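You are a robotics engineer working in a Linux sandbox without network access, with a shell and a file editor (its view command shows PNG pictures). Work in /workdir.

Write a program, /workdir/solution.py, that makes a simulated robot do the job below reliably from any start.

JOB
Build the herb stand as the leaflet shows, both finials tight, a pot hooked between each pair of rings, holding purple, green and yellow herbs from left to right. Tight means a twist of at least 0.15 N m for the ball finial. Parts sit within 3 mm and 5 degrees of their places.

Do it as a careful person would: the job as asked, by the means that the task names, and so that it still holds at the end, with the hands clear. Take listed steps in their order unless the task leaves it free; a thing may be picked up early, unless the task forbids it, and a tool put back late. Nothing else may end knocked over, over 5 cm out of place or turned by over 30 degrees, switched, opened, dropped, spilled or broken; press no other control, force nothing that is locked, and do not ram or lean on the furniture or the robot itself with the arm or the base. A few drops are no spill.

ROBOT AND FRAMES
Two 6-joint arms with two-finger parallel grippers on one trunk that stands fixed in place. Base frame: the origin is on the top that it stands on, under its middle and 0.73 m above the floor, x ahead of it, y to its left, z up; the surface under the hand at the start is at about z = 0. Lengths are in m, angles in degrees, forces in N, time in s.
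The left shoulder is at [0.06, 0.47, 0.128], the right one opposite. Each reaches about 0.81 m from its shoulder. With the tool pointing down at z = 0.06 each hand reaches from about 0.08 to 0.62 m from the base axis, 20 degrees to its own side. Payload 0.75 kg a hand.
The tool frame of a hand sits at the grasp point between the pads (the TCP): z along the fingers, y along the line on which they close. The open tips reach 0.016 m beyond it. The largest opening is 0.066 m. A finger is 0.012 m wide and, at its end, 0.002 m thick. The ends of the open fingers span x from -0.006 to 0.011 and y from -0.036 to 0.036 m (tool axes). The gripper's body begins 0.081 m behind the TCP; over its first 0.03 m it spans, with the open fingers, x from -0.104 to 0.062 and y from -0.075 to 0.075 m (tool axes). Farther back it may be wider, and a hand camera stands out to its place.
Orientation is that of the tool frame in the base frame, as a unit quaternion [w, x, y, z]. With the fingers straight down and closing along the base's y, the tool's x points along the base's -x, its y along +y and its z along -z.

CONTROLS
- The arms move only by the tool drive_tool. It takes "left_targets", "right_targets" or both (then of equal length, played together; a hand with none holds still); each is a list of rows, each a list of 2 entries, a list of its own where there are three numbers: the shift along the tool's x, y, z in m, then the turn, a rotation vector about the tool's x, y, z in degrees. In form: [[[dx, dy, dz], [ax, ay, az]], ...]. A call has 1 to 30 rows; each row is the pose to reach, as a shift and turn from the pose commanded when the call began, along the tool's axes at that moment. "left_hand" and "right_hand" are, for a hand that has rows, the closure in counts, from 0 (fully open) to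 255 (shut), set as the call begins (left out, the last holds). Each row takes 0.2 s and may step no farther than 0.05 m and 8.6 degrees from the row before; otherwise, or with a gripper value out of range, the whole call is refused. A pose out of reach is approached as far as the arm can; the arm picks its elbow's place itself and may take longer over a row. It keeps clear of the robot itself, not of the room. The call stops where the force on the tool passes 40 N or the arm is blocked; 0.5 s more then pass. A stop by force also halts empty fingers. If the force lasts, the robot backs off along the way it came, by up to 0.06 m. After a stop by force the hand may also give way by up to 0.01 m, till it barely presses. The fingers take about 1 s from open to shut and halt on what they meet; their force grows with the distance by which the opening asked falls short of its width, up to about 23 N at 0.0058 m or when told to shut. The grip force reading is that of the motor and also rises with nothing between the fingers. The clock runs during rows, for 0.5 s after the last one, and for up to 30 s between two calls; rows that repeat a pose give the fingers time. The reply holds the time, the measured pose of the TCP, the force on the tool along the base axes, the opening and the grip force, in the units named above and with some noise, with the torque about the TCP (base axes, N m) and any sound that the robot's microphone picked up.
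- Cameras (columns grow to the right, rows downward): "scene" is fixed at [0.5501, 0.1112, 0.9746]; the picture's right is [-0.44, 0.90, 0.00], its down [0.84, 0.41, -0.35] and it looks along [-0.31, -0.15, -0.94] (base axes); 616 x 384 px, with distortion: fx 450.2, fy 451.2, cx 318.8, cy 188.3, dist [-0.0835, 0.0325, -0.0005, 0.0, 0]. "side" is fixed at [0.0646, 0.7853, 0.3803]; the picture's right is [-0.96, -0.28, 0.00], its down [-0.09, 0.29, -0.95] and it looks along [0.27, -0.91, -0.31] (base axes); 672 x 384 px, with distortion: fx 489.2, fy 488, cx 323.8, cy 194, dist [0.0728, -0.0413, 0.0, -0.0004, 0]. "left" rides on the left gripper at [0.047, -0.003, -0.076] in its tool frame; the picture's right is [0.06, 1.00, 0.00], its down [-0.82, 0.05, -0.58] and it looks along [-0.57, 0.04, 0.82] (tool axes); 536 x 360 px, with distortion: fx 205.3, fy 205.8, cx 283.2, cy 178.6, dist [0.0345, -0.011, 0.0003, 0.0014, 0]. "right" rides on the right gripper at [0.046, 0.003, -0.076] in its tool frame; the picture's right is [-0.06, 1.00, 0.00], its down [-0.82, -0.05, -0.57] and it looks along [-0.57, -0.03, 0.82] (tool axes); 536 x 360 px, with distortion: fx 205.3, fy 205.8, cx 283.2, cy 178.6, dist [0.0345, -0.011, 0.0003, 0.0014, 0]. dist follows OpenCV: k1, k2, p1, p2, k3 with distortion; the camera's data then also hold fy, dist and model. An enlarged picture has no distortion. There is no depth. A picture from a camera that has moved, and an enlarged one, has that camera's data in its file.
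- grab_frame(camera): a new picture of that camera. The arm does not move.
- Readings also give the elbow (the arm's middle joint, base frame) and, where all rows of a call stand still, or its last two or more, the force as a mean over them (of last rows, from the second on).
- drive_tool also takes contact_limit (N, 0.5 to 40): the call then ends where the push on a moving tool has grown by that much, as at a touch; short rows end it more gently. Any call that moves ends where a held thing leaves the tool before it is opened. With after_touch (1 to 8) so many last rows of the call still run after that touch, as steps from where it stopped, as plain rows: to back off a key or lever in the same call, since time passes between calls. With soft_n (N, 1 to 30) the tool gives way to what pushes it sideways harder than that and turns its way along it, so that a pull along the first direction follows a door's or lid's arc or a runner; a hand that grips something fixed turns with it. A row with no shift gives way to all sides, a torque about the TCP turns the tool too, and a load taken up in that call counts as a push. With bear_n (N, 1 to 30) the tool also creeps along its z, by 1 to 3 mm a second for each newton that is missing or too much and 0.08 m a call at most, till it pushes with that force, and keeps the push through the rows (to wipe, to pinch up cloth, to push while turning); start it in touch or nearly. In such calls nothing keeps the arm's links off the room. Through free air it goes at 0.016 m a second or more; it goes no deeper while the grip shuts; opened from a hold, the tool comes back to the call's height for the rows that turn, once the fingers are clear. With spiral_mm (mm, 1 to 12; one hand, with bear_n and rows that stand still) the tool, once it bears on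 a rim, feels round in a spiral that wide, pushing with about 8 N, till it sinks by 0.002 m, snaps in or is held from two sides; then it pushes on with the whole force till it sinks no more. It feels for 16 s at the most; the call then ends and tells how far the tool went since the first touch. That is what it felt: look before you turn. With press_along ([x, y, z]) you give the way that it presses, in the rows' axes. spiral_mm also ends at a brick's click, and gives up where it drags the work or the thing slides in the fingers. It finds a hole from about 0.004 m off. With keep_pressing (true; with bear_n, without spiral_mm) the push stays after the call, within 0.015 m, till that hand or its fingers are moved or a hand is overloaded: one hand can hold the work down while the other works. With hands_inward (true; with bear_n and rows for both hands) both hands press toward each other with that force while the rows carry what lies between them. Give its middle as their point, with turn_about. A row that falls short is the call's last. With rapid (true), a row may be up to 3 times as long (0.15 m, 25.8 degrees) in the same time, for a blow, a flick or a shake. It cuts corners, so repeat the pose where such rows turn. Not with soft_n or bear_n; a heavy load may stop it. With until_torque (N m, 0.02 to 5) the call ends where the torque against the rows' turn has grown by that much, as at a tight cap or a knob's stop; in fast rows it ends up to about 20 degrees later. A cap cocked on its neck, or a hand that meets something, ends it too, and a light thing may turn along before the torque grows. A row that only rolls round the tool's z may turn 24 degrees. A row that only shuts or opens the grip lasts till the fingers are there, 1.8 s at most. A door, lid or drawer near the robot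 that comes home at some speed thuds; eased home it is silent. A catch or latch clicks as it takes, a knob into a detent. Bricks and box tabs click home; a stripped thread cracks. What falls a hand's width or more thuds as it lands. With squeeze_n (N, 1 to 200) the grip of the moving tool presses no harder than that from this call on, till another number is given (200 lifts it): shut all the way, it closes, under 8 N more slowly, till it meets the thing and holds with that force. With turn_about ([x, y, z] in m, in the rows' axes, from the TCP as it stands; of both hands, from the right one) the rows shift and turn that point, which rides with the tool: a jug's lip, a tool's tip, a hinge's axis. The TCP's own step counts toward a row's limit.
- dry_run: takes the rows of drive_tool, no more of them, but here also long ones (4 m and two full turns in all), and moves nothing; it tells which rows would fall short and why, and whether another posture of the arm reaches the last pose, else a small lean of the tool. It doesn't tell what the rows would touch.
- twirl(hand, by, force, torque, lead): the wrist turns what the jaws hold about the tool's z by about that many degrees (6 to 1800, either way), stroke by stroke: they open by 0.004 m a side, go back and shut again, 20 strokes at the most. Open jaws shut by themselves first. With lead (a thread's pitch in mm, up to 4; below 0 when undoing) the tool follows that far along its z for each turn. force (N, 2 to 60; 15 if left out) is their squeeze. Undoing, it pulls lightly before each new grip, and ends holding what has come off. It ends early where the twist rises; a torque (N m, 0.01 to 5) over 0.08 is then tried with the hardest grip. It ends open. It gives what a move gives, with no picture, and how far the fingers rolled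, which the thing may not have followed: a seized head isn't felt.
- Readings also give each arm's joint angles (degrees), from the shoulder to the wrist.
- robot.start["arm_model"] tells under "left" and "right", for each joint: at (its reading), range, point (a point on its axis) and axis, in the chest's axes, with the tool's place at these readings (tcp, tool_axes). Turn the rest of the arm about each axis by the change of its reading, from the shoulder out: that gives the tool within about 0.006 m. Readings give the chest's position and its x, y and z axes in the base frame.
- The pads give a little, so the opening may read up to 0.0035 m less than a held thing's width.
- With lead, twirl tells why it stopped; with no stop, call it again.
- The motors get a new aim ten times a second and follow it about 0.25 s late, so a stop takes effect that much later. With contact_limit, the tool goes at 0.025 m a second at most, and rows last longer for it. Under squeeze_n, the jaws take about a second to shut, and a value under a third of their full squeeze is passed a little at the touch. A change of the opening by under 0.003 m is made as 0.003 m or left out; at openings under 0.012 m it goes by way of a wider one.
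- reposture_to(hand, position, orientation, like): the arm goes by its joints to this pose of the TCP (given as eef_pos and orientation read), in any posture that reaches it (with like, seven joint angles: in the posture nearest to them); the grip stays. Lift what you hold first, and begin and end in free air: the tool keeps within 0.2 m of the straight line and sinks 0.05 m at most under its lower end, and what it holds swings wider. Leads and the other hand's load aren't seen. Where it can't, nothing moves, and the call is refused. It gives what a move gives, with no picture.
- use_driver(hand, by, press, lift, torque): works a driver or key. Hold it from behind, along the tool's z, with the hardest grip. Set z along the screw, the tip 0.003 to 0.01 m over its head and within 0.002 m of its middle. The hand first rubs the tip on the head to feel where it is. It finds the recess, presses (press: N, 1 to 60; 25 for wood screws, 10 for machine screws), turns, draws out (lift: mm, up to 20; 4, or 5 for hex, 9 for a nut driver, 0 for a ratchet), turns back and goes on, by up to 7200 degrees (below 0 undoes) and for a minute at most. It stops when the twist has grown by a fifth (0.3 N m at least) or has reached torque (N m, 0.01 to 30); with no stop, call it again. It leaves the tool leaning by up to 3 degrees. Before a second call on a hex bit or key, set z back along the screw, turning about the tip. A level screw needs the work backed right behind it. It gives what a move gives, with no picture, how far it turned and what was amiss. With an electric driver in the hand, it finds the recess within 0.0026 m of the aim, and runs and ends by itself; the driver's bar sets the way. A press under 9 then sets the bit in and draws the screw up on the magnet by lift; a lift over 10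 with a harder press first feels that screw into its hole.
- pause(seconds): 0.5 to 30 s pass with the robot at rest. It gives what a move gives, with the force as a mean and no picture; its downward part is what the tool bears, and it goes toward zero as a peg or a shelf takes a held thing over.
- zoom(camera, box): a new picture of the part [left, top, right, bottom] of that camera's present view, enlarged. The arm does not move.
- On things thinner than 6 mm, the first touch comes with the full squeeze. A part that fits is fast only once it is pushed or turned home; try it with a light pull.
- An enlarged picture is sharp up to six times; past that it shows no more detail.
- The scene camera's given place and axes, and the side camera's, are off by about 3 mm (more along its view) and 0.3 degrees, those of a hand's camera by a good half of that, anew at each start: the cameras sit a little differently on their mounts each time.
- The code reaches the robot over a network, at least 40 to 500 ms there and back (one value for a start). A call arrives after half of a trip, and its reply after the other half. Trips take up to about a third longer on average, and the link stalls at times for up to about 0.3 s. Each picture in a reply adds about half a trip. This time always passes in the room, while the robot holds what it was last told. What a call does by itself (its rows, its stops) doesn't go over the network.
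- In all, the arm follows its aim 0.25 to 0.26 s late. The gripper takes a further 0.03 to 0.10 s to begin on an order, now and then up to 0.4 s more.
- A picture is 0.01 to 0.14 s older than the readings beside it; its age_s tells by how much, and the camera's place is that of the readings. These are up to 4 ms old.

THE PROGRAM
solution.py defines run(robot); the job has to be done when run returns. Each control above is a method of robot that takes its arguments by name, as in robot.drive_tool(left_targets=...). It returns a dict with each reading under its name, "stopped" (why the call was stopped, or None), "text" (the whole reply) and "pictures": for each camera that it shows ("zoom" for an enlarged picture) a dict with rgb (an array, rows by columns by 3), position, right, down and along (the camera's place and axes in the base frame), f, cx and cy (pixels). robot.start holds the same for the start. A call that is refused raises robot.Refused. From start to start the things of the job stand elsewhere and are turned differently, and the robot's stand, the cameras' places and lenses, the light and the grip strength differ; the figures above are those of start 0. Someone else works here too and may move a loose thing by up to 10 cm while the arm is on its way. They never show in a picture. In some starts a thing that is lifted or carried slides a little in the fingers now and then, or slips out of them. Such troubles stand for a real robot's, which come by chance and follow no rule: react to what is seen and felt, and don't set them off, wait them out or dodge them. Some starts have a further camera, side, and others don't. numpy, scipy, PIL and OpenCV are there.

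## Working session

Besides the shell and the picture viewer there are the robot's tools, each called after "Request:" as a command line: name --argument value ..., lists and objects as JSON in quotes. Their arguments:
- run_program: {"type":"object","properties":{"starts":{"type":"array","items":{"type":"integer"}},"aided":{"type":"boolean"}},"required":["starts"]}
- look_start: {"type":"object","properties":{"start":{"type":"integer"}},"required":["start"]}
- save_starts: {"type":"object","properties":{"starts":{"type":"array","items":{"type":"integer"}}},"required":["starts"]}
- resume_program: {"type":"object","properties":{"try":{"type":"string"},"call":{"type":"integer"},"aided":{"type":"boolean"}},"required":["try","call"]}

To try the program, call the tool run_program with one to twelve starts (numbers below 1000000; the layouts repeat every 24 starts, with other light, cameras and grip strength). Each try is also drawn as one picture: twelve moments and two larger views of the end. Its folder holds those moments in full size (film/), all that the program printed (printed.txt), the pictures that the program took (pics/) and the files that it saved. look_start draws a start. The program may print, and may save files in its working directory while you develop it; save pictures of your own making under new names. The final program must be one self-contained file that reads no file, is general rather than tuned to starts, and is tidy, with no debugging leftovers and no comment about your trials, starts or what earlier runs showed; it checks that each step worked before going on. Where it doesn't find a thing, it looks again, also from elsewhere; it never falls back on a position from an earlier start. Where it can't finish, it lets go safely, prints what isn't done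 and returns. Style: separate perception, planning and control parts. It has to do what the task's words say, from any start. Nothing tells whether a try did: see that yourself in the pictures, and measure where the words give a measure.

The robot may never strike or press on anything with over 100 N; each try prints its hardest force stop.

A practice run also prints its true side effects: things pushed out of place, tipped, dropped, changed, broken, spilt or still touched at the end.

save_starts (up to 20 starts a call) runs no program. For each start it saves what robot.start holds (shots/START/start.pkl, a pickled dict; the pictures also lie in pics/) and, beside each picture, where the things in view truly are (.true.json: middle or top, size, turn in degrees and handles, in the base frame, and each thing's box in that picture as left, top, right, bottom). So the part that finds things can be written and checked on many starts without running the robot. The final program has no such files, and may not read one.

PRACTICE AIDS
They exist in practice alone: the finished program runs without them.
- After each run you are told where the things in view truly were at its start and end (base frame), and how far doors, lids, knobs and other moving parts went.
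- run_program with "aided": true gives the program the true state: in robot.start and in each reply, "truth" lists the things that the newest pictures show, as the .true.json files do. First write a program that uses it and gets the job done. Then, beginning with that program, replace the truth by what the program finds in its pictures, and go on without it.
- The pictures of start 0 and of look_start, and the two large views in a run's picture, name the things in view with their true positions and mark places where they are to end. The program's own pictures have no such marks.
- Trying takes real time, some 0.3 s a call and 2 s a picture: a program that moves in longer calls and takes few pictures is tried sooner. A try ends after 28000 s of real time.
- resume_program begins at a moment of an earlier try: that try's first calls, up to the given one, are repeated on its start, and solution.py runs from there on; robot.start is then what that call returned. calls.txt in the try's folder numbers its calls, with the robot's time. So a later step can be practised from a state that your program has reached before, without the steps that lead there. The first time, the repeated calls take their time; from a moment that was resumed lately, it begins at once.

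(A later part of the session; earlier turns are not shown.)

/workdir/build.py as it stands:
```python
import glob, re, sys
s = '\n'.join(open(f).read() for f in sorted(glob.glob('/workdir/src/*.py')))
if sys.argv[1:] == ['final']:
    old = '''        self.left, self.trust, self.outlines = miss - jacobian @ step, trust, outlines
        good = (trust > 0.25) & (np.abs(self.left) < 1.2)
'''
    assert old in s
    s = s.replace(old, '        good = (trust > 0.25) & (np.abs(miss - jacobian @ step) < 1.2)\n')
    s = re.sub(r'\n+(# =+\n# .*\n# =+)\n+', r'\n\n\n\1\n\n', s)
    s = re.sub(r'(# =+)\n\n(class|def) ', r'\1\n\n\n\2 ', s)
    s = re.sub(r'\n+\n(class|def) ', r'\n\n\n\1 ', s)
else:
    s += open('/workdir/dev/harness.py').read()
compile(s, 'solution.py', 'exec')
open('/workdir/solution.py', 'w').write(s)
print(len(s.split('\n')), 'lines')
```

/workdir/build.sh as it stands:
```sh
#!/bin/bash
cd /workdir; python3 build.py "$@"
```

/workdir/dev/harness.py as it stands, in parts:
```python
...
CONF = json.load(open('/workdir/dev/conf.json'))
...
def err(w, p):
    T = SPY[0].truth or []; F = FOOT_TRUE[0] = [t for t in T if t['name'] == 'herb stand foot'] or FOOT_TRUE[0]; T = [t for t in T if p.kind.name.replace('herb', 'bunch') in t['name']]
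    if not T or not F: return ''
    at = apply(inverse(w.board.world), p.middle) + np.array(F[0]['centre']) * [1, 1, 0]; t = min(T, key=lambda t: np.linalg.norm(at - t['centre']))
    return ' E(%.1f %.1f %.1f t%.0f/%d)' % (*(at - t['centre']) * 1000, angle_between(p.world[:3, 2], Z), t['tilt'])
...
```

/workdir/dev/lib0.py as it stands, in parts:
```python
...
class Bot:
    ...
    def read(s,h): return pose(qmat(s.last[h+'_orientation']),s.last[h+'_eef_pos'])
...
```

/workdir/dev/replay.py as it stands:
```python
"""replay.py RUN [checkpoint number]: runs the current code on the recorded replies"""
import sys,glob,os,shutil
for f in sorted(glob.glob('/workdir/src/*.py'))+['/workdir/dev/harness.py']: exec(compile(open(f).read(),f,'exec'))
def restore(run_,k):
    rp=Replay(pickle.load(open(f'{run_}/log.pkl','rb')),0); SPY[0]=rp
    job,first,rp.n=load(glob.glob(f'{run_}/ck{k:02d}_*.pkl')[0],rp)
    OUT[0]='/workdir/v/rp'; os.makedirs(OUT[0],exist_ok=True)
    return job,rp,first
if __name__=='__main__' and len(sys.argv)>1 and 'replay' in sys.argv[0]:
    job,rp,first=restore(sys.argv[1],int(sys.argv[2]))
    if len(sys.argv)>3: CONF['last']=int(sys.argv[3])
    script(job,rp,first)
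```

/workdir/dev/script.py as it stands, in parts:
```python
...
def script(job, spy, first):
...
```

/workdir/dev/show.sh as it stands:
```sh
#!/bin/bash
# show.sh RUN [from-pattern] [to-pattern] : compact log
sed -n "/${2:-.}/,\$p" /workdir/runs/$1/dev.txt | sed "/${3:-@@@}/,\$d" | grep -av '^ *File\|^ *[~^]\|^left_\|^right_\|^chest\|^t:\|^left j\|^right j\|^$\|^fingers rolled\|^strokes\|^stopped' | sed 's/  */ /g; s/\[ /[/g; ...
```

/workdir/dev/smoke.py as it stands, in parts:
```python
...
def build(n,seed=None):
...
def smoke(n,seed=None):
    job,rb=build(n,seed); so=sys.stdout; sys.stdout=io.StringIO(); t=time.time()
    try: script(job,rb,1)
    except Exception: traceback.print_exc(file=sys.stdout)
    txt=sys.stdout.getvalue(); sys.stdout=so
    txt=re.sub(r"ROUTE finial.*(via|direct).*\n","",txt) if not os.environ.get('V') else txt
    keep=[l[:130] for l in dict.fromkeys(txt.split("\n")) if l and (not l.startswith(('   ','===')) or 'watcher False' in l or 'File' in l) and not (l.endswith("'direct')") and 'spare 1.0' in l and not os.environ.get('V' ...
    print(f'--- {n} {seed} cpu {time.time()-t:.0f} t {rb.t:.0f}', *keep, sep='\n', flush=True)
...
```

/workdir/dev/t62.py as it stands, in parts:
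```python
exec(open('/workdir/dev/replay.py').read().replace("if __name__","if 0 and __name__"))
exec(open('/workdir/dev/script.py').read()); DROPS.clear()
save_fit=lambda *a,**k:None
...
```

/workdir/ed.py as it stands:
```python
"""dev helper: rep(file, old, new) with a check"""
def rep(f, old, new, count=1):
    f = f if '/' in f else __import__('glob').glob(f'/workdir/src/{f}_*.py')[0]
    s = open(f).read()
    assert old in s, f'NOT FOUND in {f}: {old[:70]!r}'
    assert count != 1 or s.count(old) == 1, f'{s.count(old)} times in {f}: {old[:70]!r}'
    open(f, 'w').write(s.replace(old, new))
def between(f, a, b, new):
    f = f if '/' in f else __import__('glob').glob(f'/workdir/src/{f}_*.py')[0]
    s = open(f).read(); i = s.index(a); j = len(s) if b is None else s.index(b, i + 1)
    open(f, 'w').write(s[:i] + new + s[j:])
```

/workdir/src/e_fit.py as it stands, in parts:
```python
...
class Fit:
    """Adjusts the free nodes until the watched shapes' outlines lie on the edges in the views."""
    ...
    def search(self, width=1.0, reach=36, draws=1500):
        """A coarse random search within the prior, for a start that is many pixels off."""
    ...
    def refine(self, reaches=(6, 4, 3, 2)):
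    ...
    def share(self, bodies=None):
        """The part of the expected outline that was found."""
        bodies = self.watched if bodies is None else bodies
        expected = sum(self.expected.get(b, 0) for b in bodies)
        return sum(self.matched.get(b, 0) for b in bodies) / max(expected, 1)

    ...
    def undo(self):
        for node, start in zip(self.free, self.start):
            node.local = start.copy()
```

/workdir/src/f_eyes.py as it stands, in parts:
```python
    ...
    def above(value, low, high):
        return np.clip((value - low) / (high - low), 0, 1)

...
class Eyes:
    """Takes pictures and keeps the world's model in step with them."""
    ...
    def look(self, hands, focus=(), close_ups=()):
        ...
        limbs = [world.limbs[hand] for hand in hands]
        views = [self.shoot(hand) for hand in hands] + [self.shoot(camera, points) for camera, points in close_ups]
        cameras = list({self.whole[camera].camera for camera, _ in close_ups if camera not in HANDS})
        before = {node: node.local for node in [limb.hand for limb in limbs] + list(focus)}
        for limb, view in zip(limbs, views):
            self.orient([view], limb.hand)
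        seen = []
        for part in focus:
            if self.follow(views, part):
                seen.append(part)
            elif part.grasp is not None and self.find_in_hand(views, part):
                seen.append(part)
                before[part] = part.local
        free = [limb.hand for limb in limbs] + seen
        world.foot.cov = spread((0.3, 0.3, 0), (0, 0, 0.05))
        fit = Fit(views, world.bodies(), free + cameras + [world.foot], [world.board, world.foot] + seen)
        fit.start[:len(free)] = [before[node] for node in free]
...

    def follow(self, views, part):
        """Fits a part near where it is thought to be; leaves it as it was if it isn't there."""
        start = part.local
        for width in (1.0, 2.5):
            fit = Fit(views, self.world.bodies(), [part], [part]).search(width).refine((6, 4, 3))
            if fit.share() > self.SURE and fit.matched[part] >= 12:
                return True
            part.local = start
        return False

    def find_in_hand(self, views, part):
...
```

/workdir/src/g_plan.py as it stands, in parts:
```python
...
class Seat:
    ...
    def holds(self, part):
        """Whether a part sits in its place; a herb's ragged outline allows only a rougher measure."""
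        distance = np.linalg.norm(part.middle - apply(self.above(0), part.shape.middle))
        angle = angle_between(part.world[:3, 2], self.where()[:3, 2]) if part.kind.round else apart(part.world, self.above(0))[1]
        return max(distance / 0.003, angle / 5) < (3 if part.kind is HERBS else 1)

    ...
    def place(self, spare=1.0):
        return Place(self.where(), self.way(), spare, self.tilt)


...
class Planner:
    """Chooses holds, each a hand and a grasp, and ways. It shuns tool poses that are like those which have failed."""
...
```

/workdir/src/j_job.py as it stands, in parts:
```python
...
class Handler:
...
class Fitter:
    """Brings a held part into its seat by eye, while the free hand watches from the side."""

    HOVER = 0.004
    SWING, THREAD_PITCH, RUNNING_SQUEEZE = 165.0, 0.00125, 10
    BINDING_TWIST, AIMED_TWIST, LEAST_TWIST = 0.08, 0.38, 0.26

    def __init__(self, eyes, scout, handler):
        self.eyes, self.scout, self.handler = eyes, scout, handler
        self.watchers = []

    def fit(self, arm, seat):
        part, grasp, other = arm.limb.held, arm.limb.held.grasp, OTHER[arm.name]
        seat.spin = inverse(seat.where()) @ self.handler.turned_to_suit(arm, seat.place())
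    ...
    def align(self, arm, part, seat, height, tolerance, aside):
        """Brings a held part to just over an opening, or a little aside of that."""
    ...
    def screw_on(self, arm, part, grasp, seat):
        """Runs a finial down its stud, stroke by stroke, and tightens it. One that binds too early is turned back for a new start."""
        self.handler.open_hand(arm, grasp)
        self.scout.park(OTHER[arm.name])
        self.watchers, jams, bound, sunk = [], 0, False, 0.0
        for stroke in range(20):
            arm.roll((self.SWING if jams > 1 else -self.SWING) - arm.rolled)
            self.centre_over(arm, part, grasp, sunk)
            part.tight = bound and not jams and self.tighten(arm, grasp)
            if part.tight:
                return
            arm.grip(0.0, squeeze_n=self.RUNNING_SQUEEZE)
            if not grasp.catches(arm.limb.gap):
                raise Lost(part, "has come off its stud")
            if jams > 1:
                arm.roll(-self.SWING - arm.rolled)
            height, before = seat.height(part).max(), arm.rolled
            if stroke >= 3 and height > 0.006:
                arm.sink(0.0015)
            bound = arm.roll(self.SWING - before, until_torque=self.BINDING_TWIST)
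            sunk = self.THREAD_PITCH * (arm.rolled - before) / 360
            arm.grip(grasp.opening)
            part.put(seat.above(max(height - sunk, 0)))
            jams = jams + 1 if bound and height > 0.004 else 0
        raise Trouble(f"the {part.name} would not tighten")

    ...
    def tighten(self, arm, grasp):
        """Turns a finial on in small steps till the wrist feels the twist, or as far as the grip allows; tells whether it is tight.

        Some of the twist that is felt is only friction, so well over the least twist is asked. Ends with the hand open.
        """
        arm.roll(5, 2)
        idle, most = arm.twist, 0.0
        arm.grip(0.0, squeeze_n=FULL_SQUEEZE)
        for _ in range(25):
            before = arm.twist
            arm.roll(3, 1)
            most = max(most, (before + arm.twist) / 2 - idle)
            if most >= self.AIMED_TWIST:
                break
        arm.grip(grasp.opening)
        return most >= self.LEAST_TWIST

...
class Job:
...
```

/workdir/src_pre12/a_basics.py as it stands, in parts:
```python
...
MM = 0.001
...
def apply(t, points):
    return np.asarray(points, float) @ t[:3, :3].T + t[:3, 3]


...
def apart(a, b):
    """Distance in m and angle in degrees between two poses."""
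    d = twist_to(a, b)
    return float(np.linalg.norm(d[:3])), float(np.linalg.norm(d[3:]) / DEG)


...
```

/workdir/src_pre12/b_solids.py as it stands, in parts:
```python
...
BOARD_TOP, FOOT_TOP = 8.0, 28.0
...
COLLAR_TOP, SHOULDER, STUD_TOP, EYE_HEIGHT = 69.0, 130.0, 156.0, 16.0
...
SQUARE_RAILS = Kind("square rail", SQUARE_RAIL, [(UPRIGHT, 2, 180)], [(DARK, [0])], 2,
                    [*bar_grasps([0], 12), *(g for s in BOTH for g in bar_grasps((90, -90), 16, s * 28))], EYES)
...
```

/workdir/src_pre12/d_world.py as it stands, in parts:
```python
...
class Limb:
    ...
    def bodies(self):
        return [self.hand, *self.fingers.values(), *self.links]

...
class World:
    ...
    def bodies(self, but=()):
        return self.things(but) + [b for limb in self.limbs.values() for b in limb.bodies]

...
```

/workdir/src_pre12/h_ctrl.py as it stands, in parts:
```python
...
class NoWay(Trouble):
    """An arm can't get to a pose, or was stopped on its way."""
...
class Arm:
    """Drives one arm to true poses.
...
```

View /workdir/v/m.png

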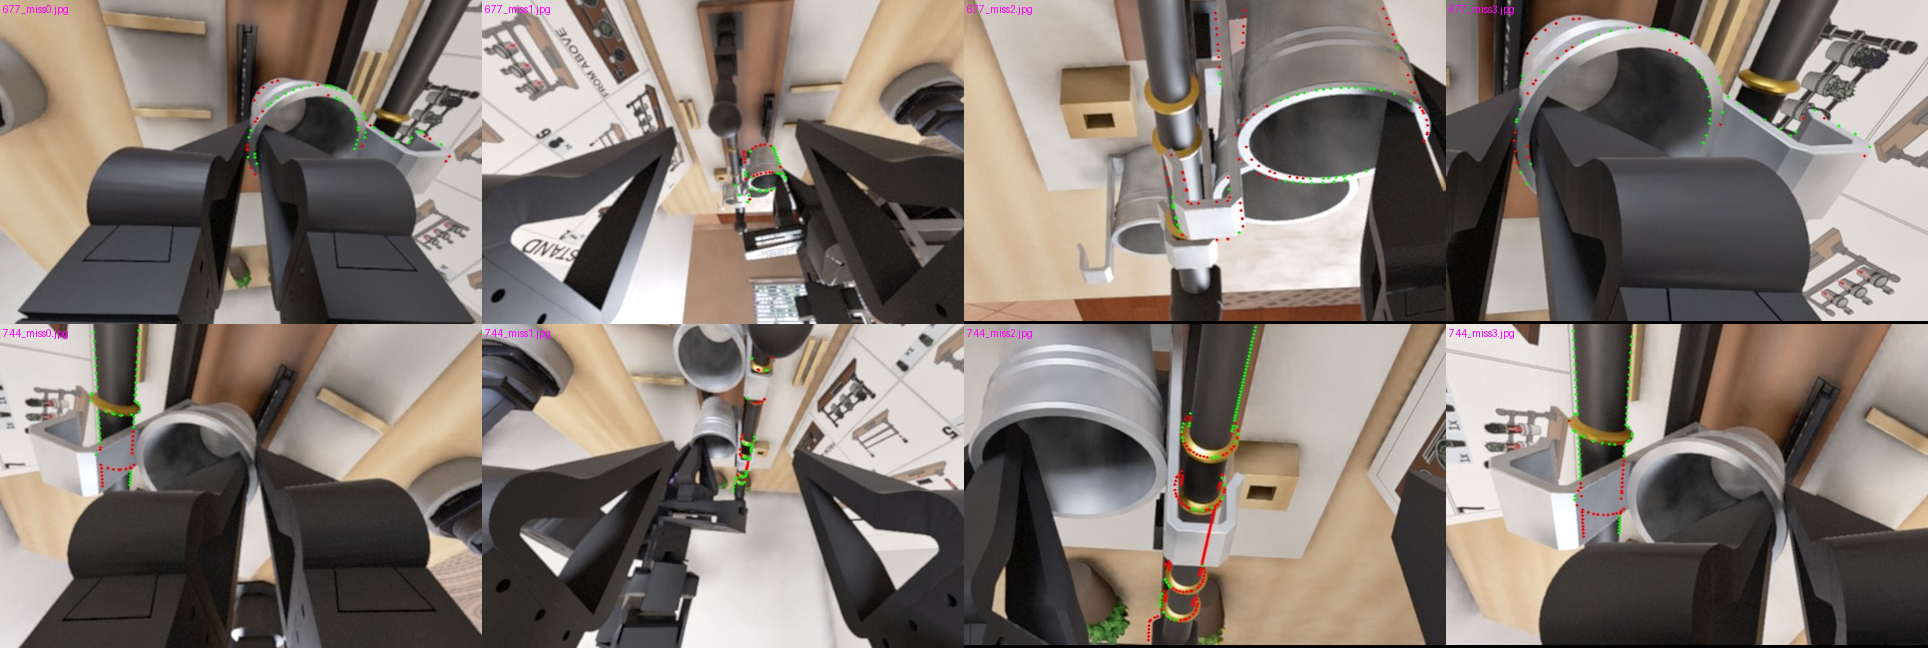

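```bash
cd /workdir; cat > dev/t63.py <<'E'
import sys,glob
src=open('/workdir/dev/replay.py').read().replace("if __name__","if 0 and __name__").replace('/workdir/src/','/workdir/src_pre12/')
exec(src)
exec(open('/workdir/dev/script.py').read()); DROPS.clear()
save_fit=lambda *a,**k:None
class Stop(BaseException): pass
run,calls=sys.argv[1].split(':'); calls=[int(c) for c in calls.split(',')]
_f=Eyes.follow
def follow(self,views,part):
    start=part.local
    ok=_f(self,views,part)
    if not ok and rp.n in calls and LASTFIT[0].expected.get(part,0)>20:
        s0=LASTFIT[0].share(); w=self.world
        hands=[l.hand for l in w.limbs.values() if any(v.camera is l.camera for v in views)]
        txt=''
        for mode in ('refine','search'):
            keep=[(n,n.local) for n in hands+[part]]
            fit=Fit(views,w.bodies(),[part]+hands,[part,w.board,w.foot])
            if mode=='refine': Fit(views,w.bodies(),[part],[part]).search(1.0).refine((6,4,3))
            else: fit.search(1.0)
            fit.refine((6,4,3))
            txt+=f' | {mode} {fit.share([part]):.2f}/{fit.expected[part]} m{fit.share([w.board,w.foot]):.2f} d%.1f/%.1f'%(apart(start,part.local)[0]*1000,apart(start,part.local)[1])+err(w,part)
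            for n,l in keep: n.local=l
        own=[v for v in views if part.grasp is not None and v.camera.parent is part.parent]
        if own:
            fit=Fit(own,w.bodies(),[part],[part]).search(1.0).refine((6,4,3)); txt+=f' | own {fit.share():.2f}'; part.local=start
        print(run,rp.n,part.name,'was %.2f'%s0,txt,file=sys.stderr)
    if rp.n>max(calls): raise Stop
    return ok
Eyes.follow=follow
sys.stdout=io.StringIO()
cks=sorted((int(f.split('_')[-1][:-4]),int(f.split('ck')[-1][:2])) for f in glob.glob(f'runs/{run}/ck*.pkl'))
for ck in sorted({max(k for n,k in cks if n<c) for c in calls}):
    job,rp,first=restore('runs/'+run,ck); CONF['last']=ck
    try: script(job,rp,first)
    except Stop: pass
    except Exception as e: print(run,ck,'end',repr(e)[:80],rp.n,file=sys.stderr)
E
time (echo 036_start17:720,729,742,828,875 036_start18:677,732,744,769 036_start157:718,941 036_start159:296,1024,1032,1040 036_start160:262 036_start126:357,361,491,1128,1171 036_start164:938 036_start156:550 | OMP_NUM_THREADS=1 OPENBLAS_NUM_THREADS=1 xargs -P 2 -n 1 timeout 500 python3 dev/t63.py 2>&1 | cut -c10-210 | tail -40)
```

```text
18 677 pot was 0.53  | refine 0.63/304 m0.87 d1.6/2.9 E(-1.0 0.8 0.0 t2/1) | search 0.63/301 m0.87 d1.5/2.8 E(-1.1 1.1 -0.1 t2/1) | own 0.79
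17 720 pot was 0.56  | refine 0.62/266 m0.76 d4.1/5.7 E(0.1 2.8 1.1 t4/1) | search 0.66/249 m0.77 d2.1/2.3 E(-0.3 2.1 0.4 t2/1) | own 0.79
17 729 pot was 0.60  | refine 0.62/226 m0.76 d0.7/0.5 E(0.1 1.0 1.0 t0/4) | search 0.60/226 m0.75 d0.5/0.7 E(0.1 1.1 0.9 t0/4) | own 0.69
17 742 pot was 0.60  | refine 0.66/247 m0.75 d1.0/2.6 E(-0.3 2.3 -0.0 t1/1) | search 0.70/246 m0.75 d0.8/4.3 E(-0.4 2.0 -0.2 t1/1) | own 0.81
17 828 purple herb was 0.59  | refine 0.71/284 m0.93 d1.0/0.8 E(-0.4 0.4 2.0 t3/3) | search 0.72/280 m0.93 d1.2/0.7 E(-0.6 0.2 2.2 t3/3) | own 0.65
17 875 pot was 0.59  | refine 0.68/264 m0.79 d0.5/0.6 E(0.3 0.3 0.3 t2/1) | search 0.71/262 m0.78 d0.5/0.6 E(0.8 0.3 0.4 t2/1)
157 718 pot was 0.57  | refine 0.63/241 m0.85 d1.9/4.8 E(-0.1 0.7 0.5 t1/1) | search 0.60/243 m0.85 d2.1/4.7 E(-0.1 0.6 0.6 t1/1) | own 0.74
157 941 pot was 0.55  | refine 0.74/238 m0.83 d0.5/0.3 E(-1.8 -0.2 0.0 t2/2) | search 0.72/243 m0.83 d0.5/0.3 E(-1.8 -0.1 0.0 t2/2)
18 732 pot was 0.49  | refine 0.73/430 m0.93 d0.3/1.4 E(-0.8 0.7 -0.3 t1/1) | search 0.74/423 m0.93 d0.3/1.4 E(-0.8 0.8 -0.3 t1/1) | own 0.80
159 296 square rail was 0.57  | refine 0.67/852 m0.76 d4.2/0.6 E(-0.6 -4.2 -2.0 t1/1) | search 0.85/846 m0.77 d5.5/0.3 E(-1.4 -1.0 -0.5 t1/1) | own 1.00
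18 744 pot was 0.55  | refine 0.76/398 m0.94 d0.2/0.2 E(-0.6 0.4 0.2 t0/0) | search 0.76/394 m0.94 d0.2/0.3 E(-0.6 0.3 0.2 t0/0) | own 0.82
18 744 round rail was 0.46  | refine 0.71/449 m0.93 d0.1/0.0 E(-0.0 1.2 0.3 t0/0) | search 0.69/439 m0.93 d0.1/0.0 E(-0.0 1.1 0.3 t0/0)
159 1024 pot was 0.46  | refine 0.56/238 m0.86 d0.5/0.6 E(-0.5 -0.6 0.4 t2/2) | search 0.56/241 m0.87 d0.5/0.6 E(-0.5 -0.6 0.5 t2/2)
159 1032 pot was 0.51  | refine 0.64/192 m0.88 d0.4/0.7 E(-0.5 -1.0 0.6 t2/2) | search 0.66/198 m0.87 d0.4/0.7 E(-0.5 -1.0 0.5 t2/2)
159 1040 pot was 0.54  | refine 0.63/211 m0.81 d0.4/0.8 E(-0.6 -1.2 0.7 t2/2) | search 0.61/205 m0.81 d0.4/0.8 E(-0.5 -1.1 0.7 t2/2)
160 262 square rail was 0.59  | refine 0.70/959 m0.49 d2.3/0.4 E(-0.5 -0.7 -1.1 t0/0) | search 0.95/963 m0.45 d2.0/0.2 E(-0.4 -0.6 -1.2 t0/0) | own 1.00
160 262 post was 0.43  | refine 0.43/28 m0.50 d0.5/0.3 E(0.4 0.4 -0.2 t0/0) | search 0.41/29 m0.50 d0.6/0.3 E(0.3 0.3 -0.2 t0/0)
126 357 square rail was 0.39  | refine 0.38/320 m0.75 d6.4/10.4 E(5.2 0.0 87.8 t10/0) | search 0.37/328 m0.76 d6.4/12.4 E(5.1 0.9 88.0 t12/0)
126 361 square rail was 0.29  | refine 0.37/335 m0.76 d10.0/32.7 E(2.9 6.1 50.0 t33/0) | search 0.25/357 m0.79 d16.1/16.4 E(0.3 -2.9 42.3 t16/0)
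126 491 round rail was 0.58  | refine 0.83/946 m0.92 d2.9/0.4 E(-0.1 -0.0 0.6 t0/0) | search 0.82/946 m0.91 d3.0/0.4 E(-0.1 -0.1 0.6 t0/0) | own 0.64
126 1128 pot was 0.58  | refine 0.65/231 m0.82 d0.4/0.5 E(0.5 -1.8 0.7 t2/1) | search 0.61/234 m0.83 d0.4/0.5 E(0.5 -1.7 0.7 t2/1)
126 1171 yellow herb was 0.29  | refine 0.25/77 m0.95 d2.4/1.5 E(-15.3 -15.0 1.0 t86/89) | search 0.26/76 m0.94 d2.4/1.4 E(-15.3 -15.1 1.0 t86/89)
18 769 pot was 0.55  | refine 0.54/261 m0.89 d0.8/0.5 E(-1.4 14.2 -1.0 t0/0) | search 0.57/256 m0.89 d0.9/0.4 E(-1.4 14.1 -1.1 t0/0)
164 938 pot was 0.55  | refine 0.58/238 m0.79 d0.6/0.1 E(0.4 0.5 0.5 t1/1) | search 0.79/238 m0.94 d0.5/0.2 E(0.2 0.6 0.6 t1/1)
156 550 finial was 0.00  | refine 0.00/124 m0.98 d1.3/0.0 E(56.3 -17.6 -0.6 t0/0) | search 0.00/117 m0.99 d1.0/0.0 E(56.1 -16.3 -0.5 t0/0)
real	3m7.936s
user	6m0.586s
sys	0m3.001s
```

```bash
cd /workdir; python3 - <<'E'
exec(open('/workdir/ed.py').read())
rep('f','''    def follow(self, views, part):
        """Fits a part near where it is thought to be; leaves it as it was if it isn't there."""
        start = part.local
        for width in (1.0, 2.5):
            fit = Fit(views, self.world.bodies(), [part], [part]).search(width).refine((6, 4, 3))
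            if fit.share() > self.SURE and fit.matched[part] >= 12:
                return True
            part.local = start
        return False
''','''    def follow(self, views, part, hands):
        """Fits a part near where it is thought to be, at last with the hands free too; leaves all as it was if it isn't there."""
        world = self.world
        for width, free, marks in ((1.0, [], []), (2.5, [], []), (1.0, hands, [world.board, world.foot])):
            fit = Fit(views, world.bodies(), [part, *free], [part, *marks]).search(width).refine((6, 4, 3))
            if fit.share([part]) > self.SURE and fit.matched[part] >= 12:
                return True
            fit.undo()
        return False
''')
rep('f','''            if self.follow(views, part):''','''            if self.follow(views, part, [limb.hand for limb in limbs]):''')
E
grep -n "follow(" src/*.py; W=170 dev/show.sh 036_start126 "step 4 " "step 5 " | grep -av "settle\|gripped\|missed post" | tail -32;  grep -a -B3 -A6 "out of reach\|can't reach\|did not stay\|can't bring" runs/036_start126/dev.txt | cut -c1-170
```

```text
src/f_eyes.py:281:            if self.follow(views, part, [limb.hand for limb in limbs]):
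src/f_eyes.py:302:    def follow(self, views, part, hands):
src/j_job.py:405:                return self.follow(part, leg, seat, goal) if leg else self.handler.set_aside(arm)
src/j_job.py:437:                    self.follow(part, leg, seat, goal)
src/j_job.py:441:    def follow(self, part, leg, seat, goal):
 sink 6.0 went 5.7 F [0.9, 1.9, 1.3]
 sink 2.3 went 1.4 F [0.0, 0.8, 4.4]
 [349] r d1.0/0.33 l d0.6/0.08 m 0.83 | sqrail 0.95/446 d3.1/1.0 E(0.5 0.1 -2.9 t1/0)
 SEATED False [-0.32 0.9 -2.91 -0.61 0.77 -0.23]
 [353] r d0.5/0.08 l d0.3/0.04 m 0.84 | sqrail 0.95/441 d3.3/1.0 E(0.6 -0.0 -3.1 t1/0)
 SEATED False [-0.43 1.02 -3.15 -0.7 0.69 -0.21]
 [357] missed sqrail: 0.39/303
 [357] r d0.7/0.05 l d0.2/0.10 m 0.78 | sqrail UNSEEN E(0.1 1.0 84.0 t0/0)
 [361] missed sqrail: 0.29/382
 [361] r d0.7/0.05 l d0.2/0.02 m 0.78 | sqrail UNSEEN E(-0.2 0.9 58.0 t0/0)
sqrail: the sqrail does not sit right
 [364] foot [-0.5 0.1 0. ] r[-0. -0. -0.] scene says [0. 0.1 0. ] r[-0. -0. -0.] 0.99
 [370] presence yellow herb 0.6790123456790124
ROUTE sqrail at [289. -37. 102.] tilt 1 spare 1.0: ('left', 0, 0.4, 'direct')
 [376] l d1.2/0.11 m 0.97 | sqrail 1.00/144 d6.1/0.8 E(-0.6 -6.0 -2.9 t1/0)
 [379] l d0.9/0.26 m 0.97 | sqrail 1.00/95 d0.9/0.1 E(-0.8 -6.3 -2.0 t0/0)
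 [386] l d0.9/0.10 m 0.94 | sqrail 1.00/115 d0.3/0.3 E(-1.5 -6.4 -0.7 t1/1)
 watcher True [-110. -62. 112.]
 [394] l d1.6/0.13 r d0.3/0.17 m 0.96 | sqrail 0.97/957 d5.8/0.4 E(-0.3 0.6 -1.0 t0/0) | post 0.94/53 d0.1/0.1 | post 0.88/147 d0.4/0.1
 sink 7.2 went 6.9 F [4.5, -9.7, 0.6]
 [406] l d0.4/0.18 r d0.1/0.12 m 0.95 | sqrail 0.94/944 d0.2/0.1 E(-0.1 -0.4 -1.4 t0/1) | post 1.00/31 d0.0/0.0 | post 0.94/127 d0.1/0.1
 gate True [-3.85 -5.01]
 [412] l d0.3/0.08 r d0.2/0.01 m 0.95 | sqrail 0.93/944 d0.1/0.0 E(-0.0 -0.2 -1.3 t0/1) | post 1.00/31 d0.0/0.0 | post 0.95/129 d0.1/0.1
 [427] l d0.7/0.13 r d0.6/0.09 m 0.94 | sqrail 0.95/826 d0.2/0.1 E(0.4 -0.1 -1.7 t0/0) | post 1.00/24 d0.0/0.0 | post 0.90/194 d0.4/0.1
 sink 7.9 went 6.1 F [3.1, -7.0, 0.5]
 sink 3.0 went 4.1 F [3.1, -7.2, 0.5]
 [435] l d0.4/0.08 r d0.4/0.11 m 0.94 | sqrail 0.95/830 d0.2/0.2 E(0.5 0.3 -1.2 t0/0) | post 0.94/16 d0.0/0.0 | post 0.84/246 d0.1/0.2
 gate True [-7.89 -6.41]
 sink 6.0 went 5.8 F [0.3, -1.1, 0.9]
 sink 6.0 went 5.6 F [-0.4, 0.4, 1.8]
 [444] l d1.4/0.14 r d0.4/0.07 m 0.88 | sqrail 0.98/347 d2.4/2.5 E(0.4 -0.5 -2.2 t2/0)
 SEATED True [0.64 0.63 -2.23 -0.25 -2.44 -0.2 ]
   [627] look l d0.8/0.21 marks 0.98 | finial 0.83/41 d1.1/0.5 E(1.4 0.9 -0.4 t1/0)
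   finial z -0.9
   gripped 26.3 19.7
finial: the left arm was stopped: out of reach
   [642] foot [ 0.4 -0.1 -0. ] r[-0.  -0.  -0.1] scene says [ 0.   0.4 -0. ] r[-0.  -0.  -0.1] 0.99
   [647] presence yellow herb 0.691358024691358
   [652] look l d1.5/0.07 marks 0.99 | finial 0.94/82 d1.9/0.4 E(-0.2 -0.0 -0.1 t1/0)
   [655] look l d1.0/0.20 marks 0.99 | finial 0.96/26 d0.4/0.1 E(-0.5 -0.4 -0.1 t1/0)
   settle 2.9/6.8 -> 0.17/0.7 in 6
   sink 0.1 went 0.1 F [-0.6, 0.1, 0.9]
--
   [963] look l d0.6/0.22 marks 0.99 | pot 0.89/54 d2.9/4.3 E(-0.1 1.6 0.2 t6/7)
   watcher True [  -4. -168.  150.]
   [969] look l d0.8/0.26 r d1.5/0.21 marks 0.94 | pot 0.77/259 d2.0/4.9 E(-0.7 0.2 0.4 t3/3) | round rail 0.88/153 d0.1/0.2
pot: the left arm can't reach that far
   [973] foot [-0.4  0.4 -0. ] r[-0.  -0.  -0.2] scene says [-0.2  0.2 -0. ] r[-0.  -0.  -0.3] 0.98
   [975] presence yellow herb 0.6975308641975309
ROUTE pot held [322. 417. 271.] tilt 12 spare 1.0: ('left', 31, 2.8, 'via [ 133. -136.    8.] tilt 0')
   [978] look l d0.3/0.28 marks 0.95 | pot 0.91/57 d0.8/1.3 E(0.8 0.4 -0.5 t1/2)
   settle 12.0/5.3 -> 0.93/0.2 in 3
   sink 6.3 went 3.5 F [-0.4, -2.3, 1.9]
--
   sink 6.0 went 4.1 F [0.6, 2.1, 1.0]
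   [1171] missed yellow herb: 0.29/76
   [1171] look r d0.5/0.22 marks 0.93 | yellow herb UNSEEN E(-14.0 -15.0 1.0 t86/89)
yellow herb: the yellow herb did not stay where it was put
   [1174] foot [-0.4 -0.3 -0. ] r[-0.  -0.  -0.1] scene says [-0.1  0.2 -0. ] r[-0.  -0.  -0.3] 0.95
SEARCH [1174] {'herb': 1}
   [1176] recognise herb 0.72 [156.  80.  31.] tilt 87 head 140 E(-1.0 0.8 1.3 t87/89)
ROUTE yellow herb at [156.  80.  31.] tilt 87 spare 1.0: ('left', 2, 3.4, 'direct')
   [1180] look l d0.8/0.25 marks 0.98 | yellow herb 0.58/149 d8.1/1.7 E(3.8 -5.5 -0.4 t86/89)
   [1183] foot [ 0.1 -0.1 -0. ] r[-0.  -0.  -0.2] scene says [-0.1  0.2 -0. ] r[-0.  -0.  -0.3] 0.97
--
   settle 2.0/4.1 -> 0.43/0.7 in 3
   gripped 42.8 19.9
   [1197] look l d0.8/0.21 marks 0.98 | yellow herb 0.77/69 d1.3/2.8 E(2.1 -2.3 -0.9 t89/89)
yellow herb: the left arm can't bring the yellow herb there as it is held
   [1200] foot [ 0.4  0.4 -0. ] r[-0.  -0.  -0.2] scene says [-0.1  0.2 -0. ] r[-0.  -0.  -0.3] 0.97
ROUTE yellow herb held [308. 446. 282.] tilt 62 spare 1.0: ('left', 2, 5.5, 'via [143.  64.   8.] tilt 0')
   [1202] look l d1.6/0.12 marks 0.96 | yellow herb 0.87/67 d3.6/0.0 E(0.7 0.1 1.2 t2/2)
   settle 14.1/10.9 -> 1.50/0.9 in 1
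   sink 6.9 went 5.2 F [0.2, -0.9, 3.7]
   [1207] look l d0.8/0.22 marks 0.92 | yellow herb 0.78/51 d2.3/0.1 E(0.4 -0.8 0.0 t0/0)
```

```bash
cd /workdir; python3 - <<'E'
exec(open('/workdir/ed.py').read())
rep('g','''        """Whether a part sits in its place; a herb's ragged outline allows only a rougher measure."""
        distance = np.linalg.norm(part.middle - apply(self.above(0), part.shape.middle))
''','''        """Whether a part sits in its place. It can't truly be too low, and a herb's ragged outline allows only a rough measure."""
        off = part.middle - apply(self.above(0), part.shape.middle)
        distance = np.linalg.norm(off * [1, 1, 1 if off[2] > 0 else 0.4])
''')
rep('j','''    BINDING_TWIST, AIMED_TWIST, LEAST_TWIST = 0.08, 0.38, 0.26''','''    BINDING_TWIST, AIMED_TWIST, GOOD_TWIST, LEAST_TWIST = 0.08, 0.38, 0.26, 0.2''')
rep('j','''        self.watchers, jams, bound, sunk = [], 0, False, 0.0
        for stroke in range(20):''','''        self.watchers, jams, bound, sunk, enough = [], 0, False, 0.0, self.GOOD_TWIST
        for stroke in range(20):''')
rep('j','''            part.tight = bound and not jams and self.tighten(arm, grasp)
            if part.tight:
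                return
''','''            if bound and not jams:
                part.tight = self.tighten(arm, grasp) >= enough
                if part.tight:
                    return
                enough = max(enough - 0.02, self.LEAST_TWIST)
''')
rep('j','''or as far as the grip allows; tells whether it is tight.

        Some of the twist that is felt is only friction, so well over the least twist is asked. Ends with the hand open.''','''or as far as the grip allows; gives the most twist felt.

        Some of that is only friction, so the twists that count as enough lie well over 0.15 N m. Ends with the hand open.''')
rep('j','''        return most >= self.LEAST_TWIST''','''        return most''')
E
awk 'length>140{print FILENAME":"FNR}' src/*.py; grep -n "tight" src/*.py | cut -c1-150; ./build.sh; cat dev/sm2.sh; time dev/sm2.sh 0 1 2 3
```

```text
src/d_world.py:32:        self.kind, self.tight, self.unseen = kind, False, False
src/g_plan.py:139:        return part.tight and super().holds(part)
src/g_plan.py:342:        """Joint readings that lead a hand out of a tight spot, each step the way that gains the most room."""
src/j_job.py:278:        """Runs a finial down its stud, stroke by stroke, and tightens it. One that binds too early is turned back for a new start.""
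src/j_job.py:286:                part.tight = self.tighten(arm, grasp) >= enough
src/j_job.py:287:                if part.tight:
src/j_job.py:303:        raise Trouble(f"the {part.name} would not tighten")
src/j_job.py:316:    def tighten(self, arm, grasp):
2812 lines
#!/bin/bash
# sm2.sh cases... : smoke tests on two cores
a=(); b=(); i=0; for x in "$@"; do if (( i++ % 2 )); then b+=($x); else a+=($x); fi; done
cd /workdir; OMP_NUM_THREADS=1 python3 dev/smoke.py ${a[@]} > /tmp/s1.txt 2>&1 & OMP_NUM_THREADS=1 python3 dev/smoke.py ${b[@]} > /tmp/s2.txt 2>&1; wait; cat /tmp/s1.txt /tmp/s2.txt
--- 0 None cpu 57 t 797
--- 2 None cpu 53 t 769
--- 1 None cpu 36 t 749
--- 3 None cpu 64 t 802
real	1m51.891s
user	3m30.264s
sys	0m1.026s
```

```bash
cd /workdir; cat dev/smoke.py | cut -c1-200
```

```text
"""smoke.py START [seed]: blind dry run of planning and code paths on a layout built from the truth; ideal arm, stub eyes"""
exec(open('/workdir/dev/replay.py').read().replace("if __name__","if 0 and __name__"))
import re; exec(open('/workdir/dev/script.py').read()); OUT[0]='/tmp'
class Ideal(Spy):
    def __init__(s,start): s.start,s.n,s.t,s.truth,s.Refused,s.log=start,0,0,None,KeyError,[]; s.gap={h:.066 for h in HANDS}; s.width=None; s.T=0; s.strokes=0
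    def drive_tool(s,**k):
        s.n+=1; P={}; r={'stopped':None,'text':''}
        for h,a in s.job.arms.items():
            if h+'_targets' in k:
                d,t=k[h+'_targets'][-1]; P[h]=nudge(a.command,np.r_[d,np.array(t)*DEG]); s.t+=.2*len(k[h+'_targets'])+.5
                if h+'_hand' in k: s.gap[h]=s.width if k[h+'_hand']==255 else .066*(1-k[h+'_hand']/255); s.T=0
                if t==[0,0,3] or np.allclose(t,[0,0,3]): s.T+=.06
                if 'until_torque' in k:
                    s.strokes+=1
                    if s.strokes%8==0: r['stopped']='torque'
            p=P.get(h,a.limb.read); x,y,z,w=Rotation.from_matrix(p[:3,:3]).as_quat()
            r.update({h+'_eef_pos':p[:3,3],h+'_orientation':[w,x,y,z],h+'_finger_gap':s.gap[h],h+'_finger_force':0,h+'_ft_force':[0,0,0],h+'_torque':[0,0,s.T]})
        return r
def build(n,seed=None):
    st=pickle.load(open(f'/workdir/shots/{n}/start.pkl','rb')); rb=Ideal(st); SPY[0]=rb; job=rb.job=Job(rb); w=job.world
    T=json.load(open(f'/workdir/shots/{n}/pics/000_scene.true.json')); T=T if isinstance(T,list) else T['things']
    f=[t for t in T if 'foot' in t['name']][0]; b=Node(pose(np.array(f['centre'])*[1,1,0]),shape=BOARD); w.anchor(b,Node(np.eye(4),None,b,FOOT))
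    l=[t for t in T if t['name']=='leaflet']; w.leaflet=Node(pose(np.array(l[0]['centre'])*[1,1,0],turn(Z,l[0]['yaw']+90)),shape=LEAFLET) if l else None
    rng=np.random.default_rng(seed)
    for key,kind in (('post',POSTS),('plate',PLATES),('square rail',SQUARE_RAILS),('round rail',ROUND_RAILS),('finial',FINIALS),('pot',POTS),('bunch',HERBS)):
        for t in T:
            if key in t['name']:
                R=turn(Z,t['yaw']+90 if seed is None or kind not in (POTS,FINIALS,HERBS) else rng.uniform(0,360))@(kind.rests[1][:3,:3] if t['tilt']>45 else np.eye(3))
                p=Part(kind,pose(np.array(t['centre'])-R@kind.shape.middle,R)); p.colour=t['name'].split()[0] if kind is HERBS else None
                c=p.middle; p.local[2,3]+=w.floor(c,kind)-apply(p.local,kind.shape.points)[:,2].min() if kind in (HERBS,FINIALS,POTS) else 0
                w.parts.append(p)
    if seed is not None:
        for p in w.parts:
            if p.kind in (POTS,FINIALS,HERBS):
                home=p.local
                for _ in range(30):
                    p.local=shifted(home,np.r_[rng.uniform(-.07,.07,2),0]); sk=apply(p.local,p.kind.skin); p.local[2,3]+=w.floor(p.middle,p.kind)-sk[:,2].min(); sk=apply(p.local,p.kind.skin)
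                    if clearance(sk[None],0.,[b for b in w.things([p,w.table,w.board])])[0]>.02 and clearance(sk[None]+Z*.004,0.,[w.board])[0]>.002 and w.floor(p.middle,p.kind)<.01 and abs(p.middle[1]
                else: p.local=home
    if os.environ.get('DROP'):
        for key in os.environ['DROP'].split(','):
            kind=globals()[key]; p=w.of_kind(kind)[rng.integers(len(w.of_kind(kind)))]; home=p.local; c=p.middle
            for k in range(400):
                if kind in RAILS: R=turn(Z,rng.normal(0,6))@turn(Y,rng.choice([90,-90]) if kind is SQUARE_RAILS else rng.uniform(-90,90))
                else: R=turn(Z,rng.uniform(0,360))@kind.rests[rng.integers(1,len(kind.rests))][:3,:3]
                at=c+np.r_[rng.uniform(-1,1,2)*(.02 if kind in RAILS else .04+k*.0003),0]
                p.local=pose(at-R@kind.shape.middle,R); sk=apply(p.local,kind.skin); p.local[2,3]+=w.floor(p.middle,kind)-sk[:,2].min()
                if kind in RAILS: p.local=w.lay(kind,p.local,p.middle+Z)
                sk=apply(p.local,kind.skin)
                if clearance(sk[None]+Z*.003,0.,w.things([p,w.table]))[0]>.002: break
            else: p.local=home
    for a in job.arms.values(): a.FRICTION=np.full(6,1e-6)
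    return job,rb
Eyes.look=lambda s,h,f=(),c=(),**k: list(f)
Eyes.reconsider=lambda s,c,p: None
Eyes.follow_foot=lambda s,c: None
Eyes.presence=lambda s,c,p: 1.0
Scout.search=lambda s: None
_p0=Handler.seize
def _pick(s,arm,part,grasp): SPY[0].width=grasp.width-.001; return _p0(s,arm,part,grasp)
Handler.seize=_pick
def smoke(n,seed=None):
    job,rb=build(n,seed); so=sys.stdout; sys.stdout=io.StringIO(); t=time.time()
    try: script(job,rb,1)
    except Exception: traceback.print_exc(file=sys.stdout)
    txt=sys.stdout.getvalue(); sys.stdout=so
    txt=re.sub(r"ROUTE finial.*(via|direct).*\n","",txt) if not os.environ.get('V') else txt
    keep=[l[:130] for l in dict.fromkeys(txt.split("\n")) if l and (not l.startswith(('   ','===')) or 'watcher False' in l or 'File' in l) and not (l.endswith("'direct')") and 'spare 1.0' in l and no
    print(f'--- {n} {seed} cpu {time.time()-t:.0f} t {rb.t:.0f}', *keep, sep='\n', flush=True)
if 'smoke' in sys.argv[0]:
    for a in sys.argv[1:]: smoke(*map(int,a.split(':')))
```

```bash
cd /workdir; cat > dev/t64.py <<'E'
import sys; mode=sys.argv[1]; sys.argv=['x']
exec(open('/workdir/dev/smoke.py').read())
CONF['last']=5
n=[0]
if mode=='stuck':
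    _e=Fitter.enter; _s=Arm.slide
    def enter(s,arm,part,seat,gate,tol):
        if part.kind is SQUARE_RAILS and tol<0.001 and n[0]==0:
            s.align(arm,part,seat,gate+s.HOVER,tol,0*X); n[0]=1; raise NoWay('injected')
        return _e(s,arm,part,seat,gate,tol)
    def slide(s,*a,**k):
        if n[0]==1: n[0]=2; raise NoWay('injected2')
        return _s(s,*a,**k)
    Fitter.enter=enter; Arm.slide=slide
    def look(s,h,f=(),c=()):
        if n[0]==2 and f and f[0].kind is SQUARE_RAILS and f[0].grasp is None:
            f[0].local[2,3]=(FOOT_TOP+SHOULDER+8)*MM
        if n[0]==2 and f and f[0].grasp is not None: n[0]=3
        return list(f)
    Eyes.look=look
if mode=='gate':
    _g=Fitter.pass_gate
    def pg(s,arm,part,seat,gate):
        r=_g(s,arm,part,seat,gate); n[0]+=1
        return r and n[0]%4==0
    Fitter.pass_gate=pg
if mode=='leave':
    def fit(s,arm,seat): raise NoWay('injected')
    Fitter.fit=fit; Planner.resting_places=lambda s,p:[]; Job.ATTEMPTS=2
    _l=Handler.leave
    def leave(s,arm):
        p=arm.limb.held; print('LEAVE from',np.round(p.middle*1000)); _l(s,arm); print('LEFT at',np.round(p.middle*1000))
    Handler.leave=leave
os.environ['V']='1'
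job,rb=build(14); so=sys.stdout; sys.stdout=io.StringIO()
try: script(job,rb,1)
except Exception: traceback.print_exc(file=sys.stdout)
txt=sys.stdout.getvalue(); sys.stdout=so
print('##',mode,*[l[:130] for l in txt.split('\n') if l and (not l.startswith('   ') or 'SEATED' in l or 'File' in l)],sep='\n')
E
(python3 dev/t64.py stuck & python3 dev/t64.py leave; wait; python3 dev/t64.py gate) 2>&1 | tail -70
```

```text
Traceback (most recent call last):
  File "/workdir/dev/t64.py", line 35, in <module>
    job,rb=build(14); so=sys.stdout; sys.stdout=io.StringIO()
           ~~~~~^^^^
  File "<string>", line 20, in build
FileNotFoundError: [Errno 2] No such file or directory: '/workdir/shots/14/start.pkl'
Traceback (most recent call last):
  File "/workdir/dev/t64.py", line 35, in <module>
    job,rb=build(14); so=sys.stdout; sys.stdout=io.StringIO()
           ~~~~~^^^^
  File "<string>", line 20, in build
FileNotFoundError: [Errno 2] No such file or directory: '/workdir/shots/14/start.pkl'
Traceback (most recent call last):
  File "/workdir/dev/t64.py", line 35, in <module>
    job,rb=build(14); so=sys.stdout; sys.stdout=io.StringIO()
           ~~~~~^^^^
  File "<string>", line 20, in build
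FileNotFoundError: [Errno 2] No such file or directory: '/workdir/shots/14/start.pkl'
```

```bash
cd /workdir; sed -i 's/build(14)/build(2)/' dev/t64.py; (python3 dev/t64.py stuck & python3 dev/t64.py leave; wait; python3 dev/t64.py gate) 2>&1 | tail -70
```

```text
##
leave
=== step 1 post at call 0 t 0
ROUTE post at [440. 192.  86.] tilt 0 spare 1.0: ('left', 4, 0.1, 'direct')
post: injected
ROUTE post held [337. 450. 277.] tilt 0 spare 1.0: ('left', 4, 0.5, 'direct')
post: injected
STOPPED the post could not be fitted
there is no place to set the post down
there is no place to set the post down
LEAVE from [337. 450. 277.]
LEFT at [337. 450.  79.]
UNDONE ('left post', 'right post', 'name plate', 'square rail', 'round rail', 'left finial', 'right finial', 'left pot', 'middle p
##
stuck
=== step 1 post at call 0 t 0
ROUTE post at [440. 192.  86.] tilt 0 spare 1.0: ('left', 4, 0.1, 'direct')
   SEATED True [0. 0. 0. 0. 0. 0.]
=== step 2 post at call 18 t 44.2
ROUTE post at [ 440. -258.   86.] tilt 0 spare 1.0: ('right', 4, 0.0, 'direct')
   SEATED True [0. 0. 0. 0. 0. 0.]
=== step 3 name plate at call 35 t 80.30000000000001
ROUTE name plate at [475. -33.  26.] tilt 0 spare 1.0: ('right', 2, 1.1, 'direct')
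   SEATED True [0. 0. 0. 0. 0. 0.]
=== step 4 square rail at call 57 t 121.10000000000004
ROUTE square rail at [264. -33.  26.] tilt 0 spare 1.0: ('right', 1, 0.7, 'direct')
square rail: injected
   SEATED False [ 0.  0. 61.  0.  0.  0.]
   SEATED False [ 0.  0. 61.  0.  0.  0.]
   SEATED False [ 0.  0. 61.  0.  0.  0.]
   SEATED False [ 0.  0. 61.  0.  0.  0.]
square rail: the square rail does not sit right
ROUTE square rail at [385. -33. 166.] tilt 0 spare 1.0: ('right', 3, 1.3, 'direct')
   SEATED True [0. 0. 0. 0. 0. 0.]
=== step 5 round rail at call 94 t 194.00000000000003
ROUTE round rail at [206. -33.  24.] tilt 0 spare 1.0: ('right', 11, 0.9, 'direct')
   SEATED True [0. 0. 0. 0. 0. 0.]
##
gate
=== step 1 post at call 0 t 0
ROUTE post at [440. 192.  86.] tilt 0 spare 1.0: ('left', 4, 0.1, 'direct')
   SEATED True [0. 0. 0. 0. 0. 0.]
=== step 2 post at call 27 t 57.100000000000016
ROUTE post at [ 440. -258.   86.] tilt 0 spare 1.0: ('right', 4, 0.0, 'direct')
   SEATED True [0. 0. 0. 0. 0. 0.]
=== step 3 name plate at call 53 t 106.10000000000002
ROUTE name plate at [475. -33.  26.] tilt 0 spare 1.0: ('right', 2, 1.1, 'direct')
   SEATED True [0. 0. 0. 0. 0. 0.]
=== step 4 square rail at call 95 t 165.2999999999998
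ROUTE square rail at [264. -33.  26.] tilt 0 spare 1.0: ('right', 1, 0.7, 'direct')
   SEATED True [0. 0. 0. 0. 0. 0.]
=== step 5 round rail at call 133 t 232.0999999999997
ROUTE round rail at [206. -33.  24.] tilt 0 spare 1.0: ('right', 11, 0.9, 'direct')
   SEATED True [0. 0. 0. 0. 0. 0.]
```

```bash
cd /workdir; ./build.sh; cat dev/conf.json; df -h /workdir | tail -1
```

```text
2812 lines
{"cap":5400}
/dev/vda        252G   56G   27G  68% /
```

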